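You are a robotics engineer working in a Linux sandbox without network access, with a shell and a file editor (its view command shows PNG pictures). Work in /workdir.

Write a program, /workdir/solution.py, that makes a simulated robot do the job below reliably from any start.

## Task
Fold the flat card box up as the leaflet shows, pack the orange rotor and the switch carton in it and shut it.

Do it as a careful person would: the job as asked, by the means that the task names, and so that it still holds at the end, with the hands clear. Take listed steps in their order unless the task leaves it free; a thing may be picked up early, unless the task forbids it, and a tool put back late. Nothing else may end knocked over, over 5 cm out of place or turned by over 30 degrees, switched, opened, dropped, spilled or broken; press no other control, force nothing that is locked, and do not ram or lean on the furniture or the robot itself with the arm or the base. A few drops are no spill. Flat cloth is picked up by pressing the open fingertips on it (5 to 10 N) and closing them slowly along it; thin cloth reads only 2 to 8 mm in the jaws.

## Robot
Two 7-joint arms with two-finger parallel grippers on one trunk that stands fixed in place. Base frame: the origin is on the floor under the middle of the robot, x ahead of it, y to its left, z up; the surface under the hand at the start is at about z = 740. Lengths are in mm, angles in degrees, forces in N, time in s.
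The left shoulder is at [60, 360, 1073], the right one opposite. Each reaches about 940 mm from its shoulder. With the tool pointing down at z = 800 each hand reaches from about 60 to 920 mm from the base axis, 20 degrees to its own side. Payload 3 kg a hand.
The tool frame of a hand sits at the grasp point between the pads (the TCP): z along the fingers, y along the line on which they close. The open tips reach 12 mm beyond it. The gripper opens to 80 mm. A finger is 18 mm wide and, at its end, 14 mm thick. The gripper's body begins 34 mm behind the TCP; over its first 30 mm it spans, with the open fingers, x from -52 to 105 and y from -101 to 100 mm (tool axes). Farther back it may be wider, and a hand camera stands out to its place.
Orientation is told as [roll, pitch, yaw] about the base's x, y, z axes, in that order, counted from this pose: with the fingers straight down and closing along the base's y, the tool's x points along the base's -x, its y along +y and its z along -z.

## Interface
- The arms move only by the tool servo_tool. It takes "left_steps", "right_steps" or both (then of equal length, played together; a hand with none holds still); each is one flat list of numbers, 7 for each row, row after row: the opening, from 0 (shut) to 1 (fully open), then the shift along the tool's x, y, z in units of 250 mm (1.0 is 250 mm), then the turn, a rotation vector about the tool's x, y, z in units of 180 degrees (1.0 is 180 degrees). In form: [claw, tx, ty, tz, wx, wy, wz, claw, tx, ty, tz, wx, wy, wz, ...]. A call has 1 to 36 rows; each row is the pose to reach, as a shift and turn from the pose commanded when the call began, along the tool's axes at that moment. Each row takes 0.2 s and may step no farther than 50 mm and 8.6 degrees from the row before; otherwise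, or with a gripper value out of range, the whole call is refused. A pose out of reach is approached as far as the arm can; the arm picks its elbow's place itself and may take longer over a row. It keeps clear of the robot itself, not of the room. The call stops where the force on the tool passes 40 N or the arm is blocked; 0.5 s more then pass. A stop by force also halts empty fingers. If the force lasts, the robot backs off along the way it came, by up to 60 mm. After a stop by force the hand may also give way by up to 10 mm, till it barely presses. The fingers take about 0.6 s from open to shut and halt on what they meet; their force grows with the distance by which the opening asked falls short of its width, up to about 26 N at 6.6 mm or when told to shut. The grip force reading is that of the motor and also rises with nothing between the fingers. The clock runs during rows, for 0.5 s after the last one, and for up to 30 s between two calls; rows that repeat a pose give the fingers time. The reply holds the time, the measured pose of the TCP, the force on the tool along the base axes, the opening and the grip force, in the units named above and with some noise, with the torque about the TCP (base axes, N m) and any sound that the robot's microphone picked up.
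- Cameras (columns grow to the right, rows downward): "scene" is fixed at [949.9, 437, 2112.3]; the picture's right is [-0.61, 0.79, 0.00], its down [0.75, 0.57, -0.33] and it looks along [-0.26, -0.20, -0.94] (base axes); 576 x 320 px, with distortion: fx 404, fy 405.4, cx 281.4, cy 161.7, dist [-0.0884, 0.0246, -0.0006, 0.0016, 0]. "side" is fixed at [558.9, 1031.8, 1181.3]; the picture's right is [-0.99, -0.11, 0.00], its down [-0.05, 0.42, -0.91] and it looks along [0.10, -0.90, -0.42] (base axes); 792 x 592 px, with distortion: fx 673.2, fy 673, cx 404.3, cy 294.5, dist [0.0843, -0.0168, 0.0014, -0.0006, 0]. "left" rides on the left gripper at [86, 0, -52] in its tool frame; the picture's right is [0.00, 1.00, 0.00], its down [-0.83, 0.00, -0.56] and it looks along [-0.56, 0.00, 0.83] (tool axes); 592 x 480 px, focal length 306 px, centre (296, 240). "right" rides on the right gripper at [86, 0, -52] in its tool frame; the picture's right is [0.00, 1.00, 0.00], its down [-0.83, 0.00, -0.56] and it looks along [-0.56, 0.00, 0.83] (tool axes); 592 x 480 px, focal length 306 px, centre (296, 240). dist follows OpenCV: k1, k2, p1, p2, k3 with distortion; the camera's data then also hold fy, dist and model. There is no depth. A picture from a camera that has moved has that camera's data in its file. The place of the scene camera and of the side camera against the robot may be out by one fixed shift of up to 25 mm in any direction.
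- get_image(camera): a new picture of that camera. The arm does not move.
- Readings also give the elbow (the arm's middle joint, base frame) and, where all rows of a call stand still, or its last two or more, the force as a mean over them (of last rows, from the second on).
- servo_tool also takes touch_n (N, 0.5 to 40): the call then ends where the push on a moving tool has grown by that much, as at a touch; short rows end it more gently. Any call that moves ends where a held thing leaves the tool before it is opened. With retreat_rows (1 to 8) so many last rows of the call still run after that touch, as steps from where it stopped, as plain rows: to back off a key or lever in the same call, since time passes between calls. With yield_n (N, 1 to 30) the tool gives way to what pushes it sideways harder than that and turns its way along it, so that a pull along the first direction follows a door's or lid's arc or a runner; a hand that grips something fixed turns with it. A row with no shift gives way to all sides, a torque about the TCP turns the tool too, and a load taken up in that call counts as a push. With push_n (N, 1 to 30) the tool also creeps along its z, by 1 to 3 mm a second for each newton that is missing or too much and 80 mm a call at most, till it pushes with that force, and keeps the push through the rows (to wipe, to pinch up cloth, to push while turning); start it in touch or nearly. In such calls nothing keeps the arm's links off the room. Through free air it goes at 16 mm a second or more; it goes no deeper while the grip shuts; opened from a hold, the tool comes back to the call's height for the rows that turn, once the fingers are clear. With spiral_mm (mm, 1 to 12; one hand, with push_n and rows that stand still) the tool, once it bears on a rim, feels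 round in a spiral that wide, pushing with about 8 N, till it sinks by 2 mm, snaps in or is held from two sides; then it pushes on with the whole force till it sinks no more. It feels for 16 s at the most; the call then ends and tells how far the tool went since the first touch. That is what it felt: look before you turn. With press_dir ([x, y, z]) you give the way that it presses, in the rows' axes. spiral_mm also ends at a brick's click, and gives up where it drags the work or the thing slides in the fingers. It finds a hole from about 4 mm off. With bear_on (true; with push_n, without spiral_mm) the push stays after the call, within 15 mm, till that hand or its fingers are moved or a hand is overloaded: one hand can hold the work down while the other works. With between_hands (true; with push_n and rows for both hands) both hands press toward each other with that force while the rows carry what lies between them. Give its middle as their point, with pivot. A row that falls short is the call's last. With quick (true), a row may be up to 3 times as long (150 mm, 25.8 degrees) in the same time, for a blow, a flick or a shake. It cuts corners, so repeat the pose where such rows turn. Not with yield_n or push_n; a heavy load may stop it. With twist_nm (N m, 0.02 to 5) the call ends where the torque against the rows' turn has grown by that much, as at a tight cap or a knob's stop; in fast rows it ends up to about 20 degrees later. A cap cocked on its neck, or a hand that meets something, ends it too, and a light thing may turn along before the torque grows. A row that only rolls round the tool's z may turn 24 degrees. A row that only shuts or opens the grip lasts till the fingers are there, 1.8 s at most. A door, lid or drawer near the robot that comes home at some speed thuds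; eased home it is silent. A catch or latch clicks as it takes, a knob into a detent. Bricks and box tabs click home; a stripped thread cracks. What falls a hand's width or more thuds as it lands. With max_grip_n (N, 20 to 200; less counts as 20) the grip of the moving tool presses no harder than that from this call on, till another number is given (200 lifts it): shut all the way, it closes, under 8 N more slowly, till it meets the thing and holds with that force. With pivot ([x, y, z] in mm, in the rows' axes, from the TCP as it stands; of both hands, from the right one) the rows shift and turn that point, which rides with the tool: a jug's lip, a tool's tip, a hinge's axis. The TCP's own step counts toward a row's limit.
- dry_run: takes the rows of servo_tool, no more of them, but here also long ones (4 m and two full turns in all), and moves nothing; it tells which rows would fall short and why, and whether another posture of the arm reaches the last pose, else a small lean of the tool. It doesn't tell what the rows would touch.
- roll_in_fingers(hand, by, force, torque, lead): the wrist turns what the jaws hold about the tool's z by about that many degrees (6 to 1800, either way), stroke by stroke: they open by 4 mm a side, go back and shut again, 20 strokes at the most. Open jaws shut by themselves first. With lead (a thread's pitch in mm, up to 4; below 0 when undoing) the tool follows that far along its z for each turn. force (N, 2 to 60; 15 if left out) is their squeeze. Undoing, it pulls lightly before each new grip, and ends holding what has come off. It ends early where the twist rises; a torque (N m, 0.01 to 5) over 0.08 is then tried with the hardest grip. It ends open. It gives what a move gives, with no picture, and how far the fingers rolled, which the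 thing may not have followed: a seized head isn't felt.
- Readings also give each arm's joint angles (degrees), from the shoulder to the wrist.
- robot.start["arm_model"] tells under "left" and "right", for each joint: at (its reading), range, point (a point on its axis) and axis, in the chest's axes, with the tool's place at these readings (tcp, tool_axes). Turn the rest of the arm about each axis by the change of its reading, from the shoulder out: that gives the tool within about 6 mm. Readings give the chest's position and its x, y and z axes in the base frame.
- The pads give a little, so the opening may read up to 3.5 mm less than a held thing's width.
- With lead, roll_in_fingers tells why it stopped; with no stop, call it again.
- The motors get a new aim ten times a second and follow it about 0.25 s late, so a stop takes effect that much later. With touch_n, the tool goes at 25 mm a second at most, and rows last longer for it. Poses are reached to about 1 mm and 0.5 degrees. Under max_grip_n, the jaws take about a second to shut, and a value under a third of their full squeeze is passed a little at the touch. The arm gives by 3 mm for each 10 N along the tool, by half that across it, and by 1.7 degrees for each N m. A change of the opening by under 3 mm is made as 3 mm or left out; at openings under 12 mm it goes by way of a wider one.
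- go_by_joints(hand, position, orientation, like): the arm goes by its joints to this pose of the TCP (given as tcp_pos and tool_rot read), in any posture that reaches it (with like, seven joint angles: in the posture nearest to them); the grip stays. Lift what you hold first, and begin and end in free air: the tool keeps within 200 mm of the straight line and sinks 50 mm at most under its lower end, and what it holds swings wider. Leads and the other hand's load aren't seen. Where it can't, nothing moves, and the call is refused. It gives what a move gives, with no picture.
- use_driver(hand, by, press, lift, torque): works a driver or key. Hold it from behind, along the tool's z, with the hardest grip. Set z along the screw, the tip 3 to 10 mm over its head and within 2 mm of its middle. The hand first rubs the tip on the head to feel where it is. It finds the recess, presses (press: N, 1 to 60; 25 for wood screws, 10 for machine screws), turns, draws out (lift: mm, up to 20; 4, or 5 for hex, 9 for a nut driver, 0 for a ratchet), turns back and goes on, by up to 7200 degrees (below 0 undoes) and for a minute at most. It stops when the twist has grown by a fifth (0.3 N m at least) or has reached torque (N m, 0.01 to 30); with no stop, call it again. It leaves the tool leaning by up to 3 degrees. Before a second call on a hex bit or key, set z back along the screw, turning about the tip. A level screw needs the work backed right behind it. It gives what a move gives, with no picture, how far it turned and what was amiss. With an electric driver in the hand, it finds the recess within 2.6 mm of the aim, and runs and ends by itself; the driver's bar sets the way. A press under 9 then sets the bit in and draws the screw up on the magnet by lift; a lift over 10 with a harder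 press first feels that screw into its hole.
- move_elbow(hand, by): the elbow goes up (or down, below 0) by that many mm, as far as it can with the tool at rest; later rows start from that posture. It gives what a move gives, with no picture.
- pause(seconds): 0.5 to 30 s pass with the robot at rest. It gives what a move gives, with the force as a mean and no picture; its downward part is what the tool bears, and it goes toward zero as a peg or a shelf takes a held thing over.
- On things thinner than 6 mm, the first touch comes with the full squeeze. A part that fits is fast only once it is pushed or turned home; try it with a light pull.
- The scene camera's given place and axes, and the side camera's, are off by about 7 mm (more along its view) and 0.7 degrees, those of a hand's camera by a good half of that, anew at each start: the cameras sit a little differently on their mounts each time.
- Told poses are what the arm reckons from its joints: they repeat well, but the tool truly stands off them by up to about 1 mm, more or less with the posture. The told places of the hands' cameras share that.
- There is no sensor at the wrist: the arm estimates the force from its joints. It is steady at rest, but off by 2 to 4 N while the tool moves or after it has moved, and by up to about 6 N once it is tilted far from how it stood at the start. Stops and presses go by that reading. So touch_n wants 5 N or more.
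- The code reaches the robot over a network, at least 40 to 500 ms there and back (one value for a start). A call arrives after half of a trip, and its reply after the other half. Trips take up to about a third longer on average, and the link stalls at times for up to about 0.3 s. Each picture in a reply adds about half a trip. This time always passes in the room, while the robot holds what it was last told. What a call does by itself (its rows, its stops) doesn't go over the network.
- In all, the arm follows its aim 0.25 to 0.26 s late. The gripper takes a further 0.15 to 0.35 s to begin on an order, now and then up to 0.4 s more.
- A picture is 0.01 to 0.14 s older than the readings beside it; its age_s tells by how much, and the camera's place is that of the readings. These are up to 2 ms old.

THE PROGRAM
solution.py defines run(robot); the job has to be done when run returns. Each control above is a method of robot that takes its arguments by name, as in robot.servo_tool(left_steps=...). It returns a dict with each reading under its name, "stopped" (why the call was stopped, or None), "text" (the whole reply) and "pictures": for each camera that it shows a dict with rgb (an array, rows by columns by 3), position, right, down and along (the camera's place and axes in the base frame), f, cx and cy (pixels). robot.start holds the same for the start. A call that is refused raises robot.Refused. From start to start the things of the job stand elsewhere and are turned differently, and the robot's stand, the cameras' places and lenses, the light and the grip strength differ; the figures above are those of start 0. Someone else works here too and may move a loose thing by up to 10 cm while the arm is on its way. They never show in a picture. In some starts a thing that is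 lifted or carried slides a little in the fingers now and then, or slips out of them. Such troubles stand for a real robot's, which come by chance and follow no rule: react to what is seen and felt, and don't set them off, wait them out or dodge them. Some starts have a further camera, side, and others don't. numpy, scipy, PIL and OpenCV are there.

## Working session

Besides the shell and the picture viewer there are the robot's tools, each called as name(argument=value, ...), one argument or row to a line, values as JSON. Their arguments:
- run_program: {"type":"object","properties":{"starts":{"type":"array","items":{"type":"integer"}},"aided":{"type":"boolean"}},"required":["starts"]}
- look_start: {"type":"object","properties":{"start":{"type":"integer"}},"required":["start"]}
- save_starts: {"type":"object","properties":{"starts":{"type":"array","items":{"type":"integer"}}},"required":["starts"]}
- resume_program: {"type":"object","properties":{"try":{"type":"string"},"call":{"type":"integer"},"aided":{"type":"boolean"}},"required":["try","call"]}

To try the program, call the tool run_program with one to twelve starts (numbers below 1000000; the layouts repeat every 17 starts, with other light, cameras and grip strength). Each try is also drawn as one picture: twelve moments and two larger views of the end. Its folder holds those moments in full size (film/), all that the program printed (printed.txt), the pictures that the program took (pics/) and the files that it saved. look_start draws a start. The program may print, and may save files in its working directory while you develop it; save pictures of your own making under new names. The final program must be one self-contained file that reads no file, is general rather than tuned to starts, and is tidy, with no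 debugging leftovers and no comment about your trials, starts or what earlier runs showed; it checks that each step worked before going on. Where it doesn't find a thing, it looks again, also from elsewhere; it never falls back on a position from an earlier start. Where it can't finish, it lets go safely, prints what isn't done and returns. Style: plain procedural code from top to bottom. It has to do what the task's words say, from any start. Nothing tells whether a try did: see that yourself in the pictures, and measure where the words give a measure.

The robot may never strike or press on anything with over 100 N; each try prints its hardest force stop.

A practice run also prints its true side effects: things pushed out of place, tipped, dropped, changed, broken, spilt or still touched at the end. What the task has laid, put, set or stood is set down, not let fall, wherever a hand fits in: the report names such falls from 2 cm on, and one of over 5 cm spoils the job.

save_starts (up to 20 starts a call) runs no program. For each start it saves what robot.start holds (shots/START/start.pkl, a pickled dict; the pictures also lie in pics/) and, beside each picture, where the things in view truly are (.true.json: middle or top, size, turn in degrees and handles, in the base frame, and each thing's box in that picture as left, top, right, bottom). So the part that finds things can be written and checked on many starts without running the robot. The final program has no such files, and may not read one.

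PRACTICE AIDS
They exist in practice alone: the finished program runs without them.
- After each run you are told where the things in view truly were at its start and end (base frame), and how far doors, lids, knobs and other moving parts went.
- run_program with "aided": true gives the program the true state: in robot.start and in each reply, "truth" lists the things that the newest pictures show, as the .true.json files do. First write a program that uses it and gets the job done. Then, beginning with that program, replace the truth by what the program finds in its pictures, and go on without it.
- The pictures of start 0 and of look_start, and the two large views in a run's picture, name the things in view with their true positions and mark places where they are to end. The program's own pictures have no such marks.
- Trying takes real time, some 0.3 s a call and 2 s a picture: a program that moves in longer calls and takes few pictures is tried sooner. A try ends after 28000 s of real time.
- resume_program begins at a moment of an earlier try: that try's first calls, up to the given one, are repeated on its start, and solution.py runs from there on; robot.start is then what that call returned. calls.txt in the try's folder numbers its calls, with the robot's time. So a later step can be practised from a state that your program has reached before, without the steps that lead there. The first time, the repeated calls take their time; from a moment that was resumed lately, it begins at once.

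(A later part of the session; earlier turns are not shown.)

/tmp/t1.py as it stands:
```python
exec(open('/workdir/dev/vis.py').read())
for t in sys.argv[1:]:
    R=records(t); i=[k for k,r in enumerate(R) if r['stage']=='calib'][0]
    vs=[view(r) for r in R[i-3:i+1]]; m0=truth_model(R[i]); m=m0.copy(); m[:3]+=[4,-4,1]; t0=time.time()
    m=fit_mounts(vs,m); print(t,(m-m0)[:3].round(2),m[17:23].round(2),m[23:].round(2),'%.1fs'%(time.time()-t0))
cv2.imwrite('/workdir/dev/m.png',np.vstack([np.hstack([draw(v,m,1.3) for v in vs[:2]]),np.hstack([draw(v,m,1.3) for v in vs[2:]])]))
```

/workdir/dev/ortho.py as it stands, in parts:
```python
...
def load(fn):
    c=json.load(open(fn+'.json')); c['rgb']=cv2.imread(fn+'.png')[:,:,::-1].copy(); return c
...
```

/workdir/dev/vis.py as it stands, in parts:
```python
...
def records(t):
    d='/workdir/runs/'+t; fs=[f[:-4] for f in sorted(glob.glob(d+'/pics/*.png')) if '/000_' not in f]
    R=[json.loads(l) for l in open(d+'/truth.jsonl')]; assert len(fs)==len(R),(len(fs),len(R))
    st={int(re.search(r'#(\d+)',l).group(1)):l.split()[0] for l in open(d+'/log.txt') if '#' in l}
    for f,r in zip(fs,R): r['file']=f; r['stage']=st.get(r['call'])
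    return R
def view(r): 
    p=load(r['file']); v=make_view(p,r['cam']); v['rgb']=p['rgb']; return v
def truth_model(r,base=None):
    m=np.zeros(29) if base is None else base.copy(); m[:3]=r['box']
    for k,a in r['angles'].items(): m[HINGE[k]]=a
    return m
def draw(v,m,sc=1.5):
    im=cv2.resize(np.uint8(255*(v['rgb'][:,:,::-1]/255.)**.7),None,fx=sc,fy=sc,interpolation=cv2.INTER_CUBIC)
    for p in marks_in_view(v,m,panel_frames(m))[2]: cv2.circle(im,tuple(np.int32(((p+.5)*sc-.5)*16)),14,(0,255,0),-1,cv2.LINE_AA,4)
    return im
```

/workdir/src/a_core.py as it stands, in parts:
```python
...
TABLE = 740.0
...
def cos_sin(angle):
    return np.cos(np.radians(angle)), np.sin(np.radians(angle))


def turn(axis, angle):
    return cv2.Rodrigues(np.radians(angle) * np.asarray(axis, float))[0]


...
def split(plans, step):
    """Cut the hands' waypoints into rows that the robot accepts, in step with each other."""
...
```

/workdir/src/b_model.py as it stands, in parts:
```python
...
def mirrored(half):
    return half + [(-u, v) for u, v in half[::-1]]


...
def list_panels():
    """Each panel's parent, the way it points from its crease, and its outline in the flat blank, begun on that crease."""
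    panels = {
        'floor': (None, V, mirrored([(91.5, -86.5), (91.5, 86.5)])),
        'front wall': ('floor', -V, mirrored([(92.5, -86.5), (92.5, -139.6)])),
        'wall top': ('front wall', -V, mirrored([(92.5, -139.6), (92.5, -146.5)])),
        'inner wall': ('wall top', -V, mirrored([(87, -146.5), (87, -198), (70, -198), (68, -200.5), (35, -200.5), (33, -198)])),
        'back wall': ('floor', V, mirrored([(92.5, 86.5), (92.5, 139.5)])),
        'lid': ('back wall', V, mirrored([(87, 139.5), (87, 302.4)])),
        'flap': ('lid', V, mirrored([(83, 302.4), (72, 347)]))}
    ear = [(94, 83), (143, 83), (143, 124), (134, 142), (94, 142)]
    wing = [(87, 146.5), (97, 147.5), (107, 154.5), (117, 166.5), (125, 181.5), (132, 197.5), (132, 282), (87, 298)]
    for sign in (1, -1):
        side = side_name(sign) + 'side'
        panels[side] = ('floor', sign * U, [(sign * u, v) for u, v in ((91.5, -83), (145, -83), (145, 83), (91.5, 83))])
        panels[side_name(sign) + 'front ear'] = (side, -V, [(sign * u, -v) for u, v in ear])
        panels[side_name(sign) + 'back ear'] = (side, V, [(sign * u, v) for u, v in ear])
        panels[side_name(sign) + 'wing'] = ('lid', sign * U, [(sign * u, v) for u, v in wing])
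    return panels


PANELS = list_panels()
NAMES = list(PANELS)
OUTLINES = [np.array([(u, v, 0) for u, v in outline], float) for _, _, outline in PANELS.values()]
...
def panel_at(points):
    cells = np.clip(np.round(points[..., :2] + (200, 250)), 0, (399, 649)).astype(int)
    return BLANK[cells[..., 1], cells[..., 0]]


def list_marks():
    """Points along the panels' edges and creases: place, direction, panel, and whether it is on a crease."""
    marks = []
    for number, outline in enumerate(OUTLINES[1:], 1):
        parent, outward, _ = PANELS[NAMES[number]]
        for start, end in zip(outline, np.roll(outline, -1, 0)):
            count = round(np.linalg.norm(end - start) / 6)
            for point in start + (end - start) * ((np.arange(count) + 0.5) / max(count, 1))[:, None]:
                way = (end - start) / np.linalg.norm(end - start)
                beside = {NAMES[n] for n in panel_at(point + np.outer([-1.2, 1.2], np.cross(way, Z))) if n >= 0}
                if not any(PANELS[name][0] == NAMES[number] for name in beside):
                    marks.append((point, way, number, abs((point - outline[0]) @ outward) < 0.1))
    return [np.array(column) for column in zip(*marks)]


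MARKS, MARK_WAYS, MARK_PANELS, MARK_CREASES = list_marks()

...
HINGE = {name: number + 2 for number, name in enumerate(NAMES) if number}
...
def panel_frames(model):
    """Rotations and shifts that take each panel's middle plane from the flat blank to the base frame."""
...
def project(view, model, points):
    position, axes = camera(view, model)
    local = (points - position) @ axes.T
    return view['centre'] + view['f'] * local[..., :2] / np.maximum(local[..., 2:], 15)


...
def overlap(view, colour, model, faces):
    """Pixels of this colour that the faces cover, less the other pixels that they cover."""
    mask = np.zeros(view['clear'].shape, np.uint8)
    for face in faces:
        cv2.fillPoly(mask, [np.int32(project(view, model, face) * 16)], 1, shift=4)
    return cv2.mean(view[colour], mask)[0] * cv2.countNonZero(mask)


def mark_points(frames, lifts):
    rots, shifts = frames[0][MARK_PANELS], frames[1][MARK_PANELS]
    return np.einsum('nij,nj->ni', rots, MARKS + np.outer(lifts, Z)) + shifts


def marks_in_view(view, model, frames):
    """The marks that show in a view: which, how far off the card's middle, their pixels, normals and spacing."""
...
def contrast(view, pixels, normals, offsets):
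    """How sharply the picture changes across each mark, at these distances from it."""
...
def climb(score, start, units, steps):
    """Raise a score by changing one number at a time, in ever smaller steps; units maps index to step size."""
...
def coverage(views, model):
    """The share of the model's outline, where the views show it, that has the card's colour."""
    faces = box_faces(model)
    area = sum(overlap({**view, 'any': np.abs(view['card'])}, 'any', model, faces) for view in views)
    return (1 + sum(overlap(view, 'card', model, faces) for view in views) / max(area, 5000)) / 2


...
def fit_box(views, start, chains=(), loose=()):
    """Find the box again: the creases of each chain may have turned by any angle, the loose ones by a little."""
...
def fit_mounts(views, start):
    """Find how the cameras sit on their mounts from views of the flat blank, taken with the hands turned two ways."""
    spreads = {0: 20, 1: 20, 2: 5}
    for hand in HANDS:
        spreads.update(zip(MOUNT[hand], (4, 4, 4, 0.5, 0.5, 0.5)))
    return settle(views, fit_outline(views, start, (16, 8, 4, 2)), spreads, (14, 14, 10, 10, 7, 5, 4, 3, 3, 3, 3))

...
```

View /workdir/dev/m.png

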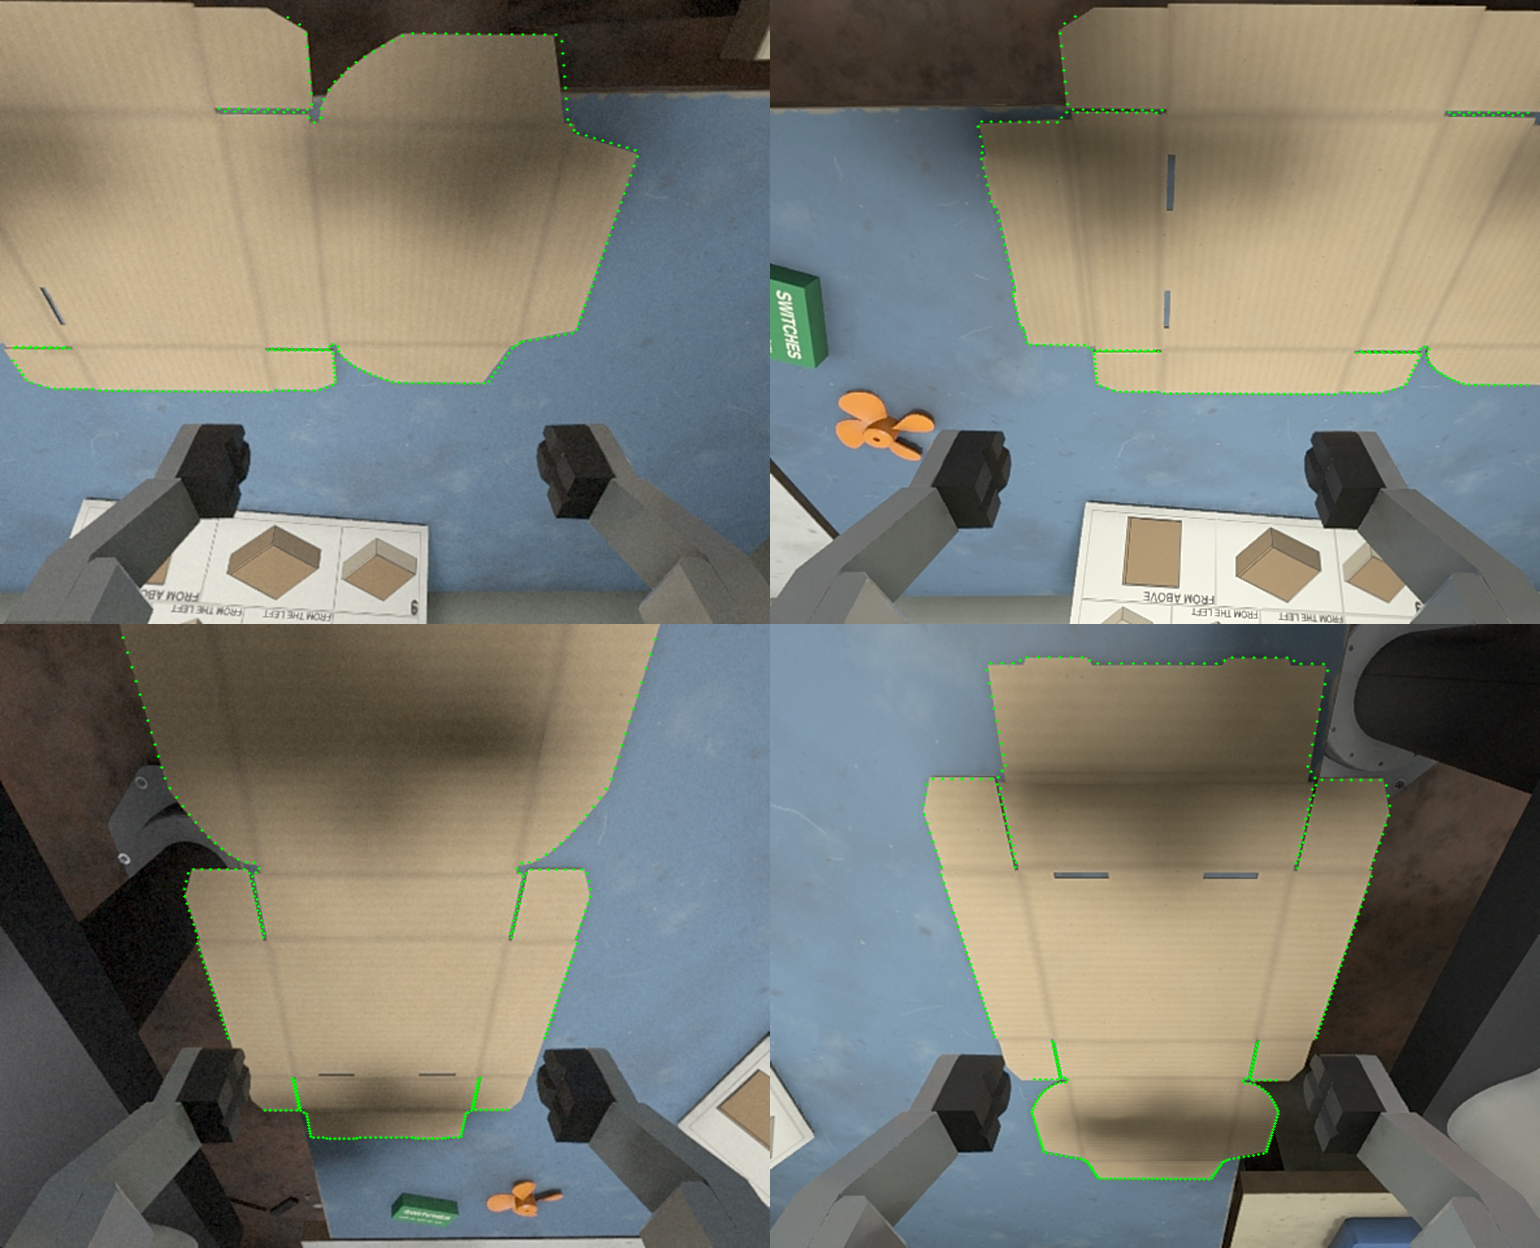

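```bash
cd /workdir; sed -i 's/(4, 4, 4, 0.5, 0.5, 0.5)/(3, 3, 8, 0.4, 0.4, 0.5)/' src/b_model.py; cat > /tmp/t2.py <<'E'
exec(open('/workdir/dev/vis.py').read())
from ortho import ortho
acc=[]
for t in ['061_start0','061_start3','061_start5','061_start9','061_start14','061_start2','058_start11']:
    R=records(t); i=[k for k,r in enumerate(R) if r['stage']=='calib'][0]
    vs=[view(r) for r in R[i-3:i+1]]; m=fit_mounts(vs,truth_model(R[i])); fr=panel_frames(m)
    print(t,(m[:3]-R[i]['box']).round(2),end='; ')
    for v in vs:
        sh,l,px,n,sp=marks_in_view(v,m,fr); o=np.arange(-6,6.1,.25); s=contrast(v,px,n,o); g=o[s.argmax(1)]
        out=np.cross(MARK_WAYS,Z); out*=np.where(panel_at(MARKS+3*out)==MARK_PANELS,-1,1)[:,None]
        d=((project(v,m,mark_points(fr,l)+out@fr[0][0].T)[sh]-px)*n).sum(1)
        for k,gg,dd in zip(np.where(sh)[0],g,d):
            if abs(dd)>.8: acc.append((k,gg/dd))
acc=np.array(acc); res={}
for k,(p,w,pn) in enumerate(zip(MARKS,MARK_WAYS,MARK_PANELS)):
    a=acc[acc[:,0]==k,1]
    if len(a): res.setdefault((NAMES[pn].replace('far ','').replace('near ',''),abs(round(w[0],2)),round(abs(p[0]) if abs(w[0])<.01 else p[1] if abs(w[1])<.01 else 0)),{}).setdefault((round(abs(p[0])),round(p[1])),[]).extend(a)
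print()
for k,v in res.items():
    ks=sorted(v); print(k,'%.1f'%np.median(sum(v.values(),[])),' '.join('%s:%.1f'%(q,np.median(v[q])) for q in (ks[0],ks[len(ks)//2],ks[-1])))
E
python3 /tmp/t2.py
```

```text
061_start0 [ 0.3 -0.1  0. ]; 061_start3 [ 0.  -0.1 -0.4]; 061_start5 [-0.2  0.1 -0.5]; 061_start9 [0.1 0.2 0.2]; 061_start14 [1.1 0.2 0.7]; 061_start2 [-0.1  0.3  0.3]; 058_start11 [-0.8 -0.3 -0.3]; 
('front wall', np.float64(0.0), 92) 2.2 (92, -137):2.1 (92, -113):2.2 (92, -89):2.0
('wall top', np.float64(0.0), 92) -3.4 (92, -143):-3.4 (92, -143):-3.4 (92, -143):-3.4
('wall top', np.float64(1.0), -146) -4.4 (90, -146):-4.4 (90, -146):-4.4 (90, -146):-4.4
('inner wall', np.float64(0.0), 87) 0.4 (87, -195):-0.9 (87, -172):0.5 (87, -149):1.7
('inner wall', np.float64(1.0), -198) -0.3 (0, -198):-0.2 (24, -198):-0.1 (84, -198):-0.3
('inner wall', np.float64(0.62), 0) -0.2 (34, -199):0.1 (69, -199):-1.7 (69, -199):-1.7
('inner wall', np.float64(1.0), -200) 0.2 (38, -200):0.3 (54, -200):0.2 (65, -200):0.0
('back wall', np.float64(0.0), 92) 1.8 (92, 89):1.9 (92, 113):-0.2 (92, 137):2.0
('back wall', np.float64(1.0), 140) 1.7 (90, 140):1.7 (90, 140):1.7 (90, 140):1.7
('lid', np.float64(0.0), 87) 0.9 (87, 143):0.6 (87, 299):1.4 (87, 299):1.4
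('lid', np.float64(1.0), 302) 0.6 (84, 302):0.6 (84, 302):0.6 (84, 302):0.6
('flap', np.float64(1.0), 347) 0.4 (3, 347):0.5 (39, 347):0.4 (69, 347):0.2
('flap', np.float64(0.24), 0) -0.7 (73, 344):-1.2 (78, 322):-0.7 (82, 305):-0.5
('side', np.float64(0.0), 145) 0.0 (145, -80):-0.5 (145, 3):0.0 (145, 80):-0.4
('front ear', np.float64(0.0), 143) -0.2 (143, -121):-0.2 (143, -104):-0.2 (143, -86):-0.1
('front ear', np.float64(0.45), 0) -0.6 (136, -139):-0.7 (138, -133):-0.6 (142, -127):-0.5
('front ear', np.float64(1.0), -142) 1.4 (97, -142):1.4 (114, -142):1.4 (131, -142):1.3
('front ear', np.float64(0.0), 94) -0.7 (94, -139):-0.6 (94, -110):-0.8 (94, -86):-0.4
('back ear', np.float64(0.0), 143) 0.0 (143, 86):0.0 (143, 104):-0.1 (143, 121):-0.2
('back ear', np.float64(0.45), 0) -0.8 (136, 139):-0.8 (138, 133):-0.8 (142, 127):-0.9
('back ear', np.float64(1.0), 142) 1.1 (97, 142):1.1 (114, 142):1.4 (131, 142):0.9
('back ear', np.float64(0.0), 94) -0.3 (94, 86):-0.5 (94, 115):-0.1 (94, 139):-0.4
('wing', np.float64(1.0), 0) 0.7 (90, 147):0.7 (94, 147):0.6 (94, 147):0.6
('wing', np.float64(0.82), 0) -0.2 (100, 149):-0.2 (104, 153):-0.1 (104, 153):-0.1
('wing', np.float64(0.64), 0) -0.2 (109, 156):-0.1 (112, 160):-0.1 (115, 164):-0.3
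('wing', np.float64(0.47), 0) 0.1 (118, 169):-0.2 (121, 174):0.2 (124, 179):0.5
('wing', np.float64(0.4), 0) 0.8 (126, 184):0.4 (128, 190):0.7 (131, 195):0.9
('wing', np.float64(0.0), 132) 0.1 (132, 201):0.0 (132, 243):0.1 (132, 279):0.3
('wing', np.float64(0.94), 0) -2.5 (90, 297):-1.6 (112, 289):-2.5 (129, 283):-3.2
```

```bash
cd /workdir; python3 - <<'E'
p='src/b_model.py'; s=open(p).read()
s=s.replace("mirrored([(92.5, -139.6), (92.5, -146.5)])","mirrored([(89, -139.6), (89, -146.5)])")
s=s.replace("[(87, -146.5), (87, -198), (70, -198), (68, -200.5)","[(89, -146.5), (86, -198), (69, -198), (67, -200.5)")
s=s.replace("mirrored([(87, 139.5), (87, 302.4)])","mirrored([(88, 139.5), (88, 302.4)])")
s=s.replace("(83, 302.4), (72, 347)","(82.5, 302.4), (71, 347.4)")
s=s.replace("(143, 124), (134, 142), (94, 142)","(143, 123), (133, 143.2), (94, 143.2)")
s=s.replace("(87, 146.5), (97, 147.5)","(87, 146), (97, 147)").replace("(132, 197.5), (132, 282), (87, 298)","(132, 196), (132, 278.5), (87, 296.5)")
old=s[s.index("def list_marks"):s.index("MARKS, MARK_WAYS")]
new='''def list_marks():
    """Points along the panels' free edges and creases: place, direction, panel, and whether it is on a crease."""
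    marks = []
    for number, outline in enumerate(OUTLINES[1:], 1):
        outward = PANELS[NAMES[number]][1]
        for start, end in zip(outline, np.roll(outline, -1, 0)):
            length = np.linalg.norm(end - start)
            way = (end - start) / length
            for point in start + np.outer(np.arange(length % 6 / 2 + 3, length - 2, 6), way):
                creased = abs((point - outline[0]) @ outward) < 0.1
                if creased or set(panel_at(point + np.outer([-3, 3], np.cross(way, Z)))) <= {number, -1}:
                    marks.append((point, way, number, creased))
    return [np.array(column) for column in zip(*marks)]


'''
s=s.replace(old,new)
open(p,'w').write(s)
E
python3 /tmp/t1.py 061_start{0,3,5,9,14,2} 058_start11
cat > /tmp/t3.py <<'E'
exec(open('/workdir/dev/vis.py').read())
if sys.argv[1][0]=='@': exec(sys.argv.pop(1)[1:])
EARS=lambda e:[('far %s ear'%e,),('near %s ear'%e,)]
SIDES=['near side','far side']
CH={'liftifarside':([('far side',)],[]),'liftinearside':([('near side',)],['far side']),'creassides':([('near side',),('far side',)],[]),
 'foldifrontears':(EARS('front'),SIDES),'foldibackears':(EARS('back'),SIDES),
 'foldiandlockifrontwall':([('front wall','wall top','inner wall')],SIDES+[x[0] for x in EARS('front')+EARS('back')]),
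 'foldiwings':([('far wing',),('near wing',)],[]),'foldiflap':([('flap',)],[]),'raisibackwall':([('back wall',)],['lid','flap']),'shuttlid':([('back wall','lid')],['flap'])}
ims=[]
for t in sys.argv[1:]:
    R=records(t); i=[k for k,r in enumerate(R) if r['stage']=='calib'][0]
    m=fit_mounts([view(r) for r in R[i-3:i+1]],truth_model(R[i])); e0=m[:3]-R[i]['box']; print(t,e0)
    for k in range(i+1,len(R)):
        r=R[k]
        if not r['stage']: continue
        vs=[view(R[k-1]),view(r)]; ch,lo=CH.get(r['stage'],([],[])); t0=time.time()
        m=fit_box(vs,m,ch,lo); tm=truth_model(r,m)
        names=[n for c in ch for n in c]+lo
        print(' %-14s'%r['stage'][:14],(m-tm)[:3]-e0,' '.join('%.0f/%.0f'%(m[HINGE[n]],tm[HINGE[n]]) for n in names),'c%.2f %.1fs'%(coverage(vs,m),time.time()-t0))
        cv2.imwrite('/tmp/v_%s_%s.png'%(t,r['stage']),np.hstack([draw(v,m,1.3) for v in vs]))
E
python3 /tmp/t3.py 061_start2 061_start14
```

```text
061_start0 [ 0.1 -0.1  0.1] [-0.2 -1.1 -4.7  0.4 -0.3 -0.5] [ 0.5  2.  -4.9 -0.3  0.4 -0.1] 0.2s
061_start3 [ 0.2 -0.3 -0.3] [-2.5  1.4  4.1  0.4  0.1 -0.2] [ 1.9  2.2  7.5 -0.2 -0.  -0.5] 0.2s
061_start5 [-0.1 -0.1 -0.5] [ 2.  -0.8 -3.7  0.2  0.4 -0.7] [-1.4 -1.4 -0.3 -0.2  0.5 -0.5] 0.2s
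061_start9 [-0.   0.   0.2] [ 0.4  1.   5.2 -0.2 -0.3  0.3] [-0.4 -2.6 -1.4  0.2 -0.3  0.4] 0.2s
061_start14 [1.  0.1 0.7] [ 1.6  3.3  6.8 -0.1 -0.6  1. ] [  1.2   0.8 -12.6  -0.5  -0.2   0.8] 0.2s
061_start2 [-0.1  0.2  0.3] [-4.3  0.3  2.5  0.  -0.2  0.6] [-0.4 -1.5  2.4  0.4  0.   0.4] 0.2s
058_start11 [-0.7 -0.5 -0.2] [-2.1  2.1 -7.   0.1  0.  -0.2] [-0.8 -0.6 -4.1  0.1  0.1 -0.1] 0.2s
061_start2 [-0.1  0.2  0.3]
 bringblankinto [-0.2 -0.1 -0.2]  c0.99 0.3s
 liftifarside   [-0.  -0.2  0.1] 26/30 c0.99 0.4s
 liftinearside  [-0.2 -0.1 -0. ] 29/30 26/30 c0.99 0.5s
 creassides     [-0.2 -0.1 -0. ] 74/76 74/75 c0.99 0.6s
 foldifrontears [-0.2 -0.2  0. ] 85/84 84/84 73/74 73/74 c0.99 0.6s
 foldibackears  [ 0.1 -0.1 -0.1] 89/90 88/90 73/74 74/74 c0.99 0.6s
 foldiandlockif [ 0.3 -1.2  0. ] 89/90 76/87 98/92 87/89 90/89 86/90 85/90 87/89 86/89 c0.99 1.5s
 foldiwings     [ 0.2 -1.1  0.2] 89/90 90/90 c0.99 0.7s
 foldiflap      [-0.1 -1.   0. ] 52/55 c0.99 0.4s
 raisibackwall  [ 0.2 -0.9  0.2] 23/25 1/-0 52/50 c0.99 0.4s
 packicarto     [ 0.  -1.   0.2]  c0.99 0.2s
 packirotor     [ 0.1 -0.8  0.2]  c0.98 0.2s
 shuttlid       [ 0.1  6.1 -0.1] 91/88 85/91 49/88 c0.84 1.4s
061_start14 [1.  0.1 0.7]
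 liftifarside   [-0.5  0.5 -0.2] 30/30 c0.99 0.7s
 liftinearside  [-0.6 -0.1 -0.1] 26/29 26/30 c0.99 0.8s
 creassides     [-0.4  0.2 -0.2] 74/75 74/75 c0.99 0.6s
 foldifrontears [-0.6  0.2 -0. ] 80/81 81/81 73/74 74/75 c0.99 0.7s
 foldibackears  [-0.6  0.5 -0.2] 89/89 88/89 73/74 74/74 c0.99 0.7s
 foldiandlockif [-0.5  0.9 -0. ] 48/51 88/49 19/60 79/80 79/80 86/84 86/84 90/88 89/88 c0.99 4.9s
 foldiandlockif [-0.4  0.4  0. ] 88/90 96/89 93/90 88/89 89/89 88/90 83/90 88/89 88/88 c0.99 1.4s
```

```bash
cd /workdir; cat > /tmp/t4.py <<'E'
exec(open('/workdir/dev/vis.py').read())
import pickle
D=[]
for t in ['061_start2','061_start5','061_start9','061_start3','062_start3','058_start11','058_start5']:
    R=records(t); i=[k for k,r in enumerate(R) if r['stage']=='calib'][0]
    m=fit_mounts([view(r) for r in R[i-3:i+1]],truth_model(R[i]))
    for k,r in enumerate(R):
        if k>i and r['cam']=='right' and R[k-1]['cam']=='right':
            p=np.array(r['hands']['right'][0]); n=min(r['items'],key=lambda n:np.linalg.norm(np.array(r['items'][n]['centre'])[:2]-p[:2]))
            D.append((t,n.split()[1],r,m))
pickle.dump(D,open('/tmp/items.pkl','wb')); print([(d[0][4:],d[1][0]) for d in D])
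C=np.array([cos_sin(a) for a in range(0,360,20)])
def rotor(q,x):
    r0,a,b,pitch,zc,hub,skew,egg=q
    F=[np.c_[hub*C,np.full(len(C),z)] for z in (0,6,12,19)]
    w=b*C[:,1]*(1+egg*C[:,0])
    bl=np.c_[r0+a*C[:,0],w*cos_sin(pitch)[0]+skew,zc+w*cos_sin(pitch)[1]]
    F+=[bl@turn(Z,45+90*i).T for i in range(4)]
    return [f@turn(Z,x[2]).T+[x[0],x[1],TABLE] for f in F]
Rr=[(view(r),m,np.array([*r['items']['orange rotor']['centre'][:2],r['items']['orange rotor']['yaw']+45])) for t,n,r,m in D if n=='rotor']
for p0 in (-25,25):
    q=np.array([32,19,14,p0,9.5,12,0,0.]); X=[x.copy() for v,m,x in Rr]
    for it in range(3):
        q=climb(lambda q:sum(overlap(v,'rotor',m,rotor(q,x)) for (v,m,_),x in zip(Rr,X)),q,{0:1,1:1,2:1,3:3,4:1,5:1,6:1,7:.1},(2,1,.5,.25))
        X=[climb(lambda x:overlap(v,'rotor',m,rotor(q,x)),x,{0:1,1:1,2:2},(2,1,.5)) for (v,m,_),x in zip(Rr,X)]
    print(q.round(2).tolist(),[round(overlap(v,'rotor',m,rotor(q,x))/v['rotor'][v['rotor']>0].sum(),2) for (v,m,_),x in zip(Rr,X)]); print(np.array([x-r[2] for x,r in zip(X,Rr)]).T)
E
python3 /tmp/t4.py
```

```text
[('start2', 'c'), ('start2', 'r'), ('start5', 'r'), ('start5', 'c'), ('start5', 'c'), ('start5', 'r'), ('start9', 'r'), ('start9', 'r'), ('start9', 'c'), ('start9', 'r'), ('start3', 'r'), ('start3', 'r'), ('start3', 'r'), ('start3', 'r'), ('start3', 'c'), ('start5', 'c'), ('start5', 'r'), ('start5', 'c'), ('start5', 'r')]
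[32.0, 17.5, 15.0, 14.0, 6.0, 14.0, 6.0, 0.45] [np.float32(0.87), np.float32(0.8), np.float32(0.79), np.float32(0.82), np.float32(0.85), np.float32(0.87), np.float32(0.85), np.float32(0.73), np.float32(0.85), np.float32(0.7), np.float32(0.81), np.float32(0.83)]
[[ 0.  -1.  -1.5  0.   1.  -0.5 -0.5  0.  -0.5  0.  -1.  -1. ]
 [-0.5  1.   1.   0.   0.5  0.  -0.5  1.   0.   0.   1.   2. ]
 [ 1.   0.   0.   2.   0.   0.   0.   1.   0.   0.   0.   0. ]]
[30.0, 19.25, 14.0, 14.5, 6.25, 13.5, 6.0, 0.7] [np.float32(0.87), np.float32(0.8), np.float32(0.79), np.float32(0.82), np.float32(0.85), np.float32(0.87), np.float32(0.85), np.float32(0.74), np.float32(0.85), np.float32(0.7), np.float32(0.81), np.float32(0.83)]
[[ 0.5 -1.5 -1.5 -0.5  0.5  0.  -0.5  0.   0.   0.  -1.  -1.5]
 [ 0.   1.   1.   0.   1.   0.  -0.5  0.5  0.   0.   1.   1.5]
 [ 0.   0.   0.   2.   0.   0.   0.   0.   0.   0.   0.   0. ]]
```

```bash
cd /workdir; grep -h -A3 "down rotor" runs/061_start{2,5,9}/detail.txt | sed 's/ t=[0-9]*//; s/L [-0-9. F]*w80//; s/sw.*//' | grep -v "^--" | cut -c1-90; python3 - <<'E'
import pickle,cv2,numpy as np
D=pickle.load(open('/tmp/items.pkl','rb'))
ims=[cv2.resize(cv2.imread(r['file']+'.png')[130:370,180:420],None,fx=1.6,fy=1.6,interpolation=cv2.INTER_CUBIC) for t,n,r,m in D if n=='rotor'][:4]
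cv2.imwrite('dev/m.png',np.hstack(ims))
E
```

```text
down rotor h 12 #315 R 202 -198 11.6 F 2 1 3 w62 
grip ff 18 #316 R 202 -198 11.7 F 2 1 3 w27 
over #319 R 34 28 76.4 F 2 1 2 w27 
set #321 R 34 28 14.6 F 0 1 2 w27 
down rotor h 12 #58 R 135 -306 11.4 F -2 0 1 w62 
grip ff 16 #59 R 135 -306 11.6 F -1 0 1 w27 
released #63 R 148 -328 11.8 F -1 0 1 w34 
home out 6 #66 
down rotor h 12 #387 R 156 -170 12.1 F -2 -1 1 w62 
grip ff 17 #388 R 156 -170 12.3 F -2 -1 1 w27 
over #391 R 35 28 78.2 F -1 2 0 w27 
set #393 R 35 28 15.3 F -1 2 0 w27 
down rotor h 12 #353 R 210 -268 11.9 F 0 -1 -1 w62 
grip ff 18 #354 R 210 -268 11.9 F 0 -1 0 w27 
over #357 R 35 27 77.9 F 0 0 0 w27 
set #359 R 34 28 15.1 F -1 -1 0 w27 
```

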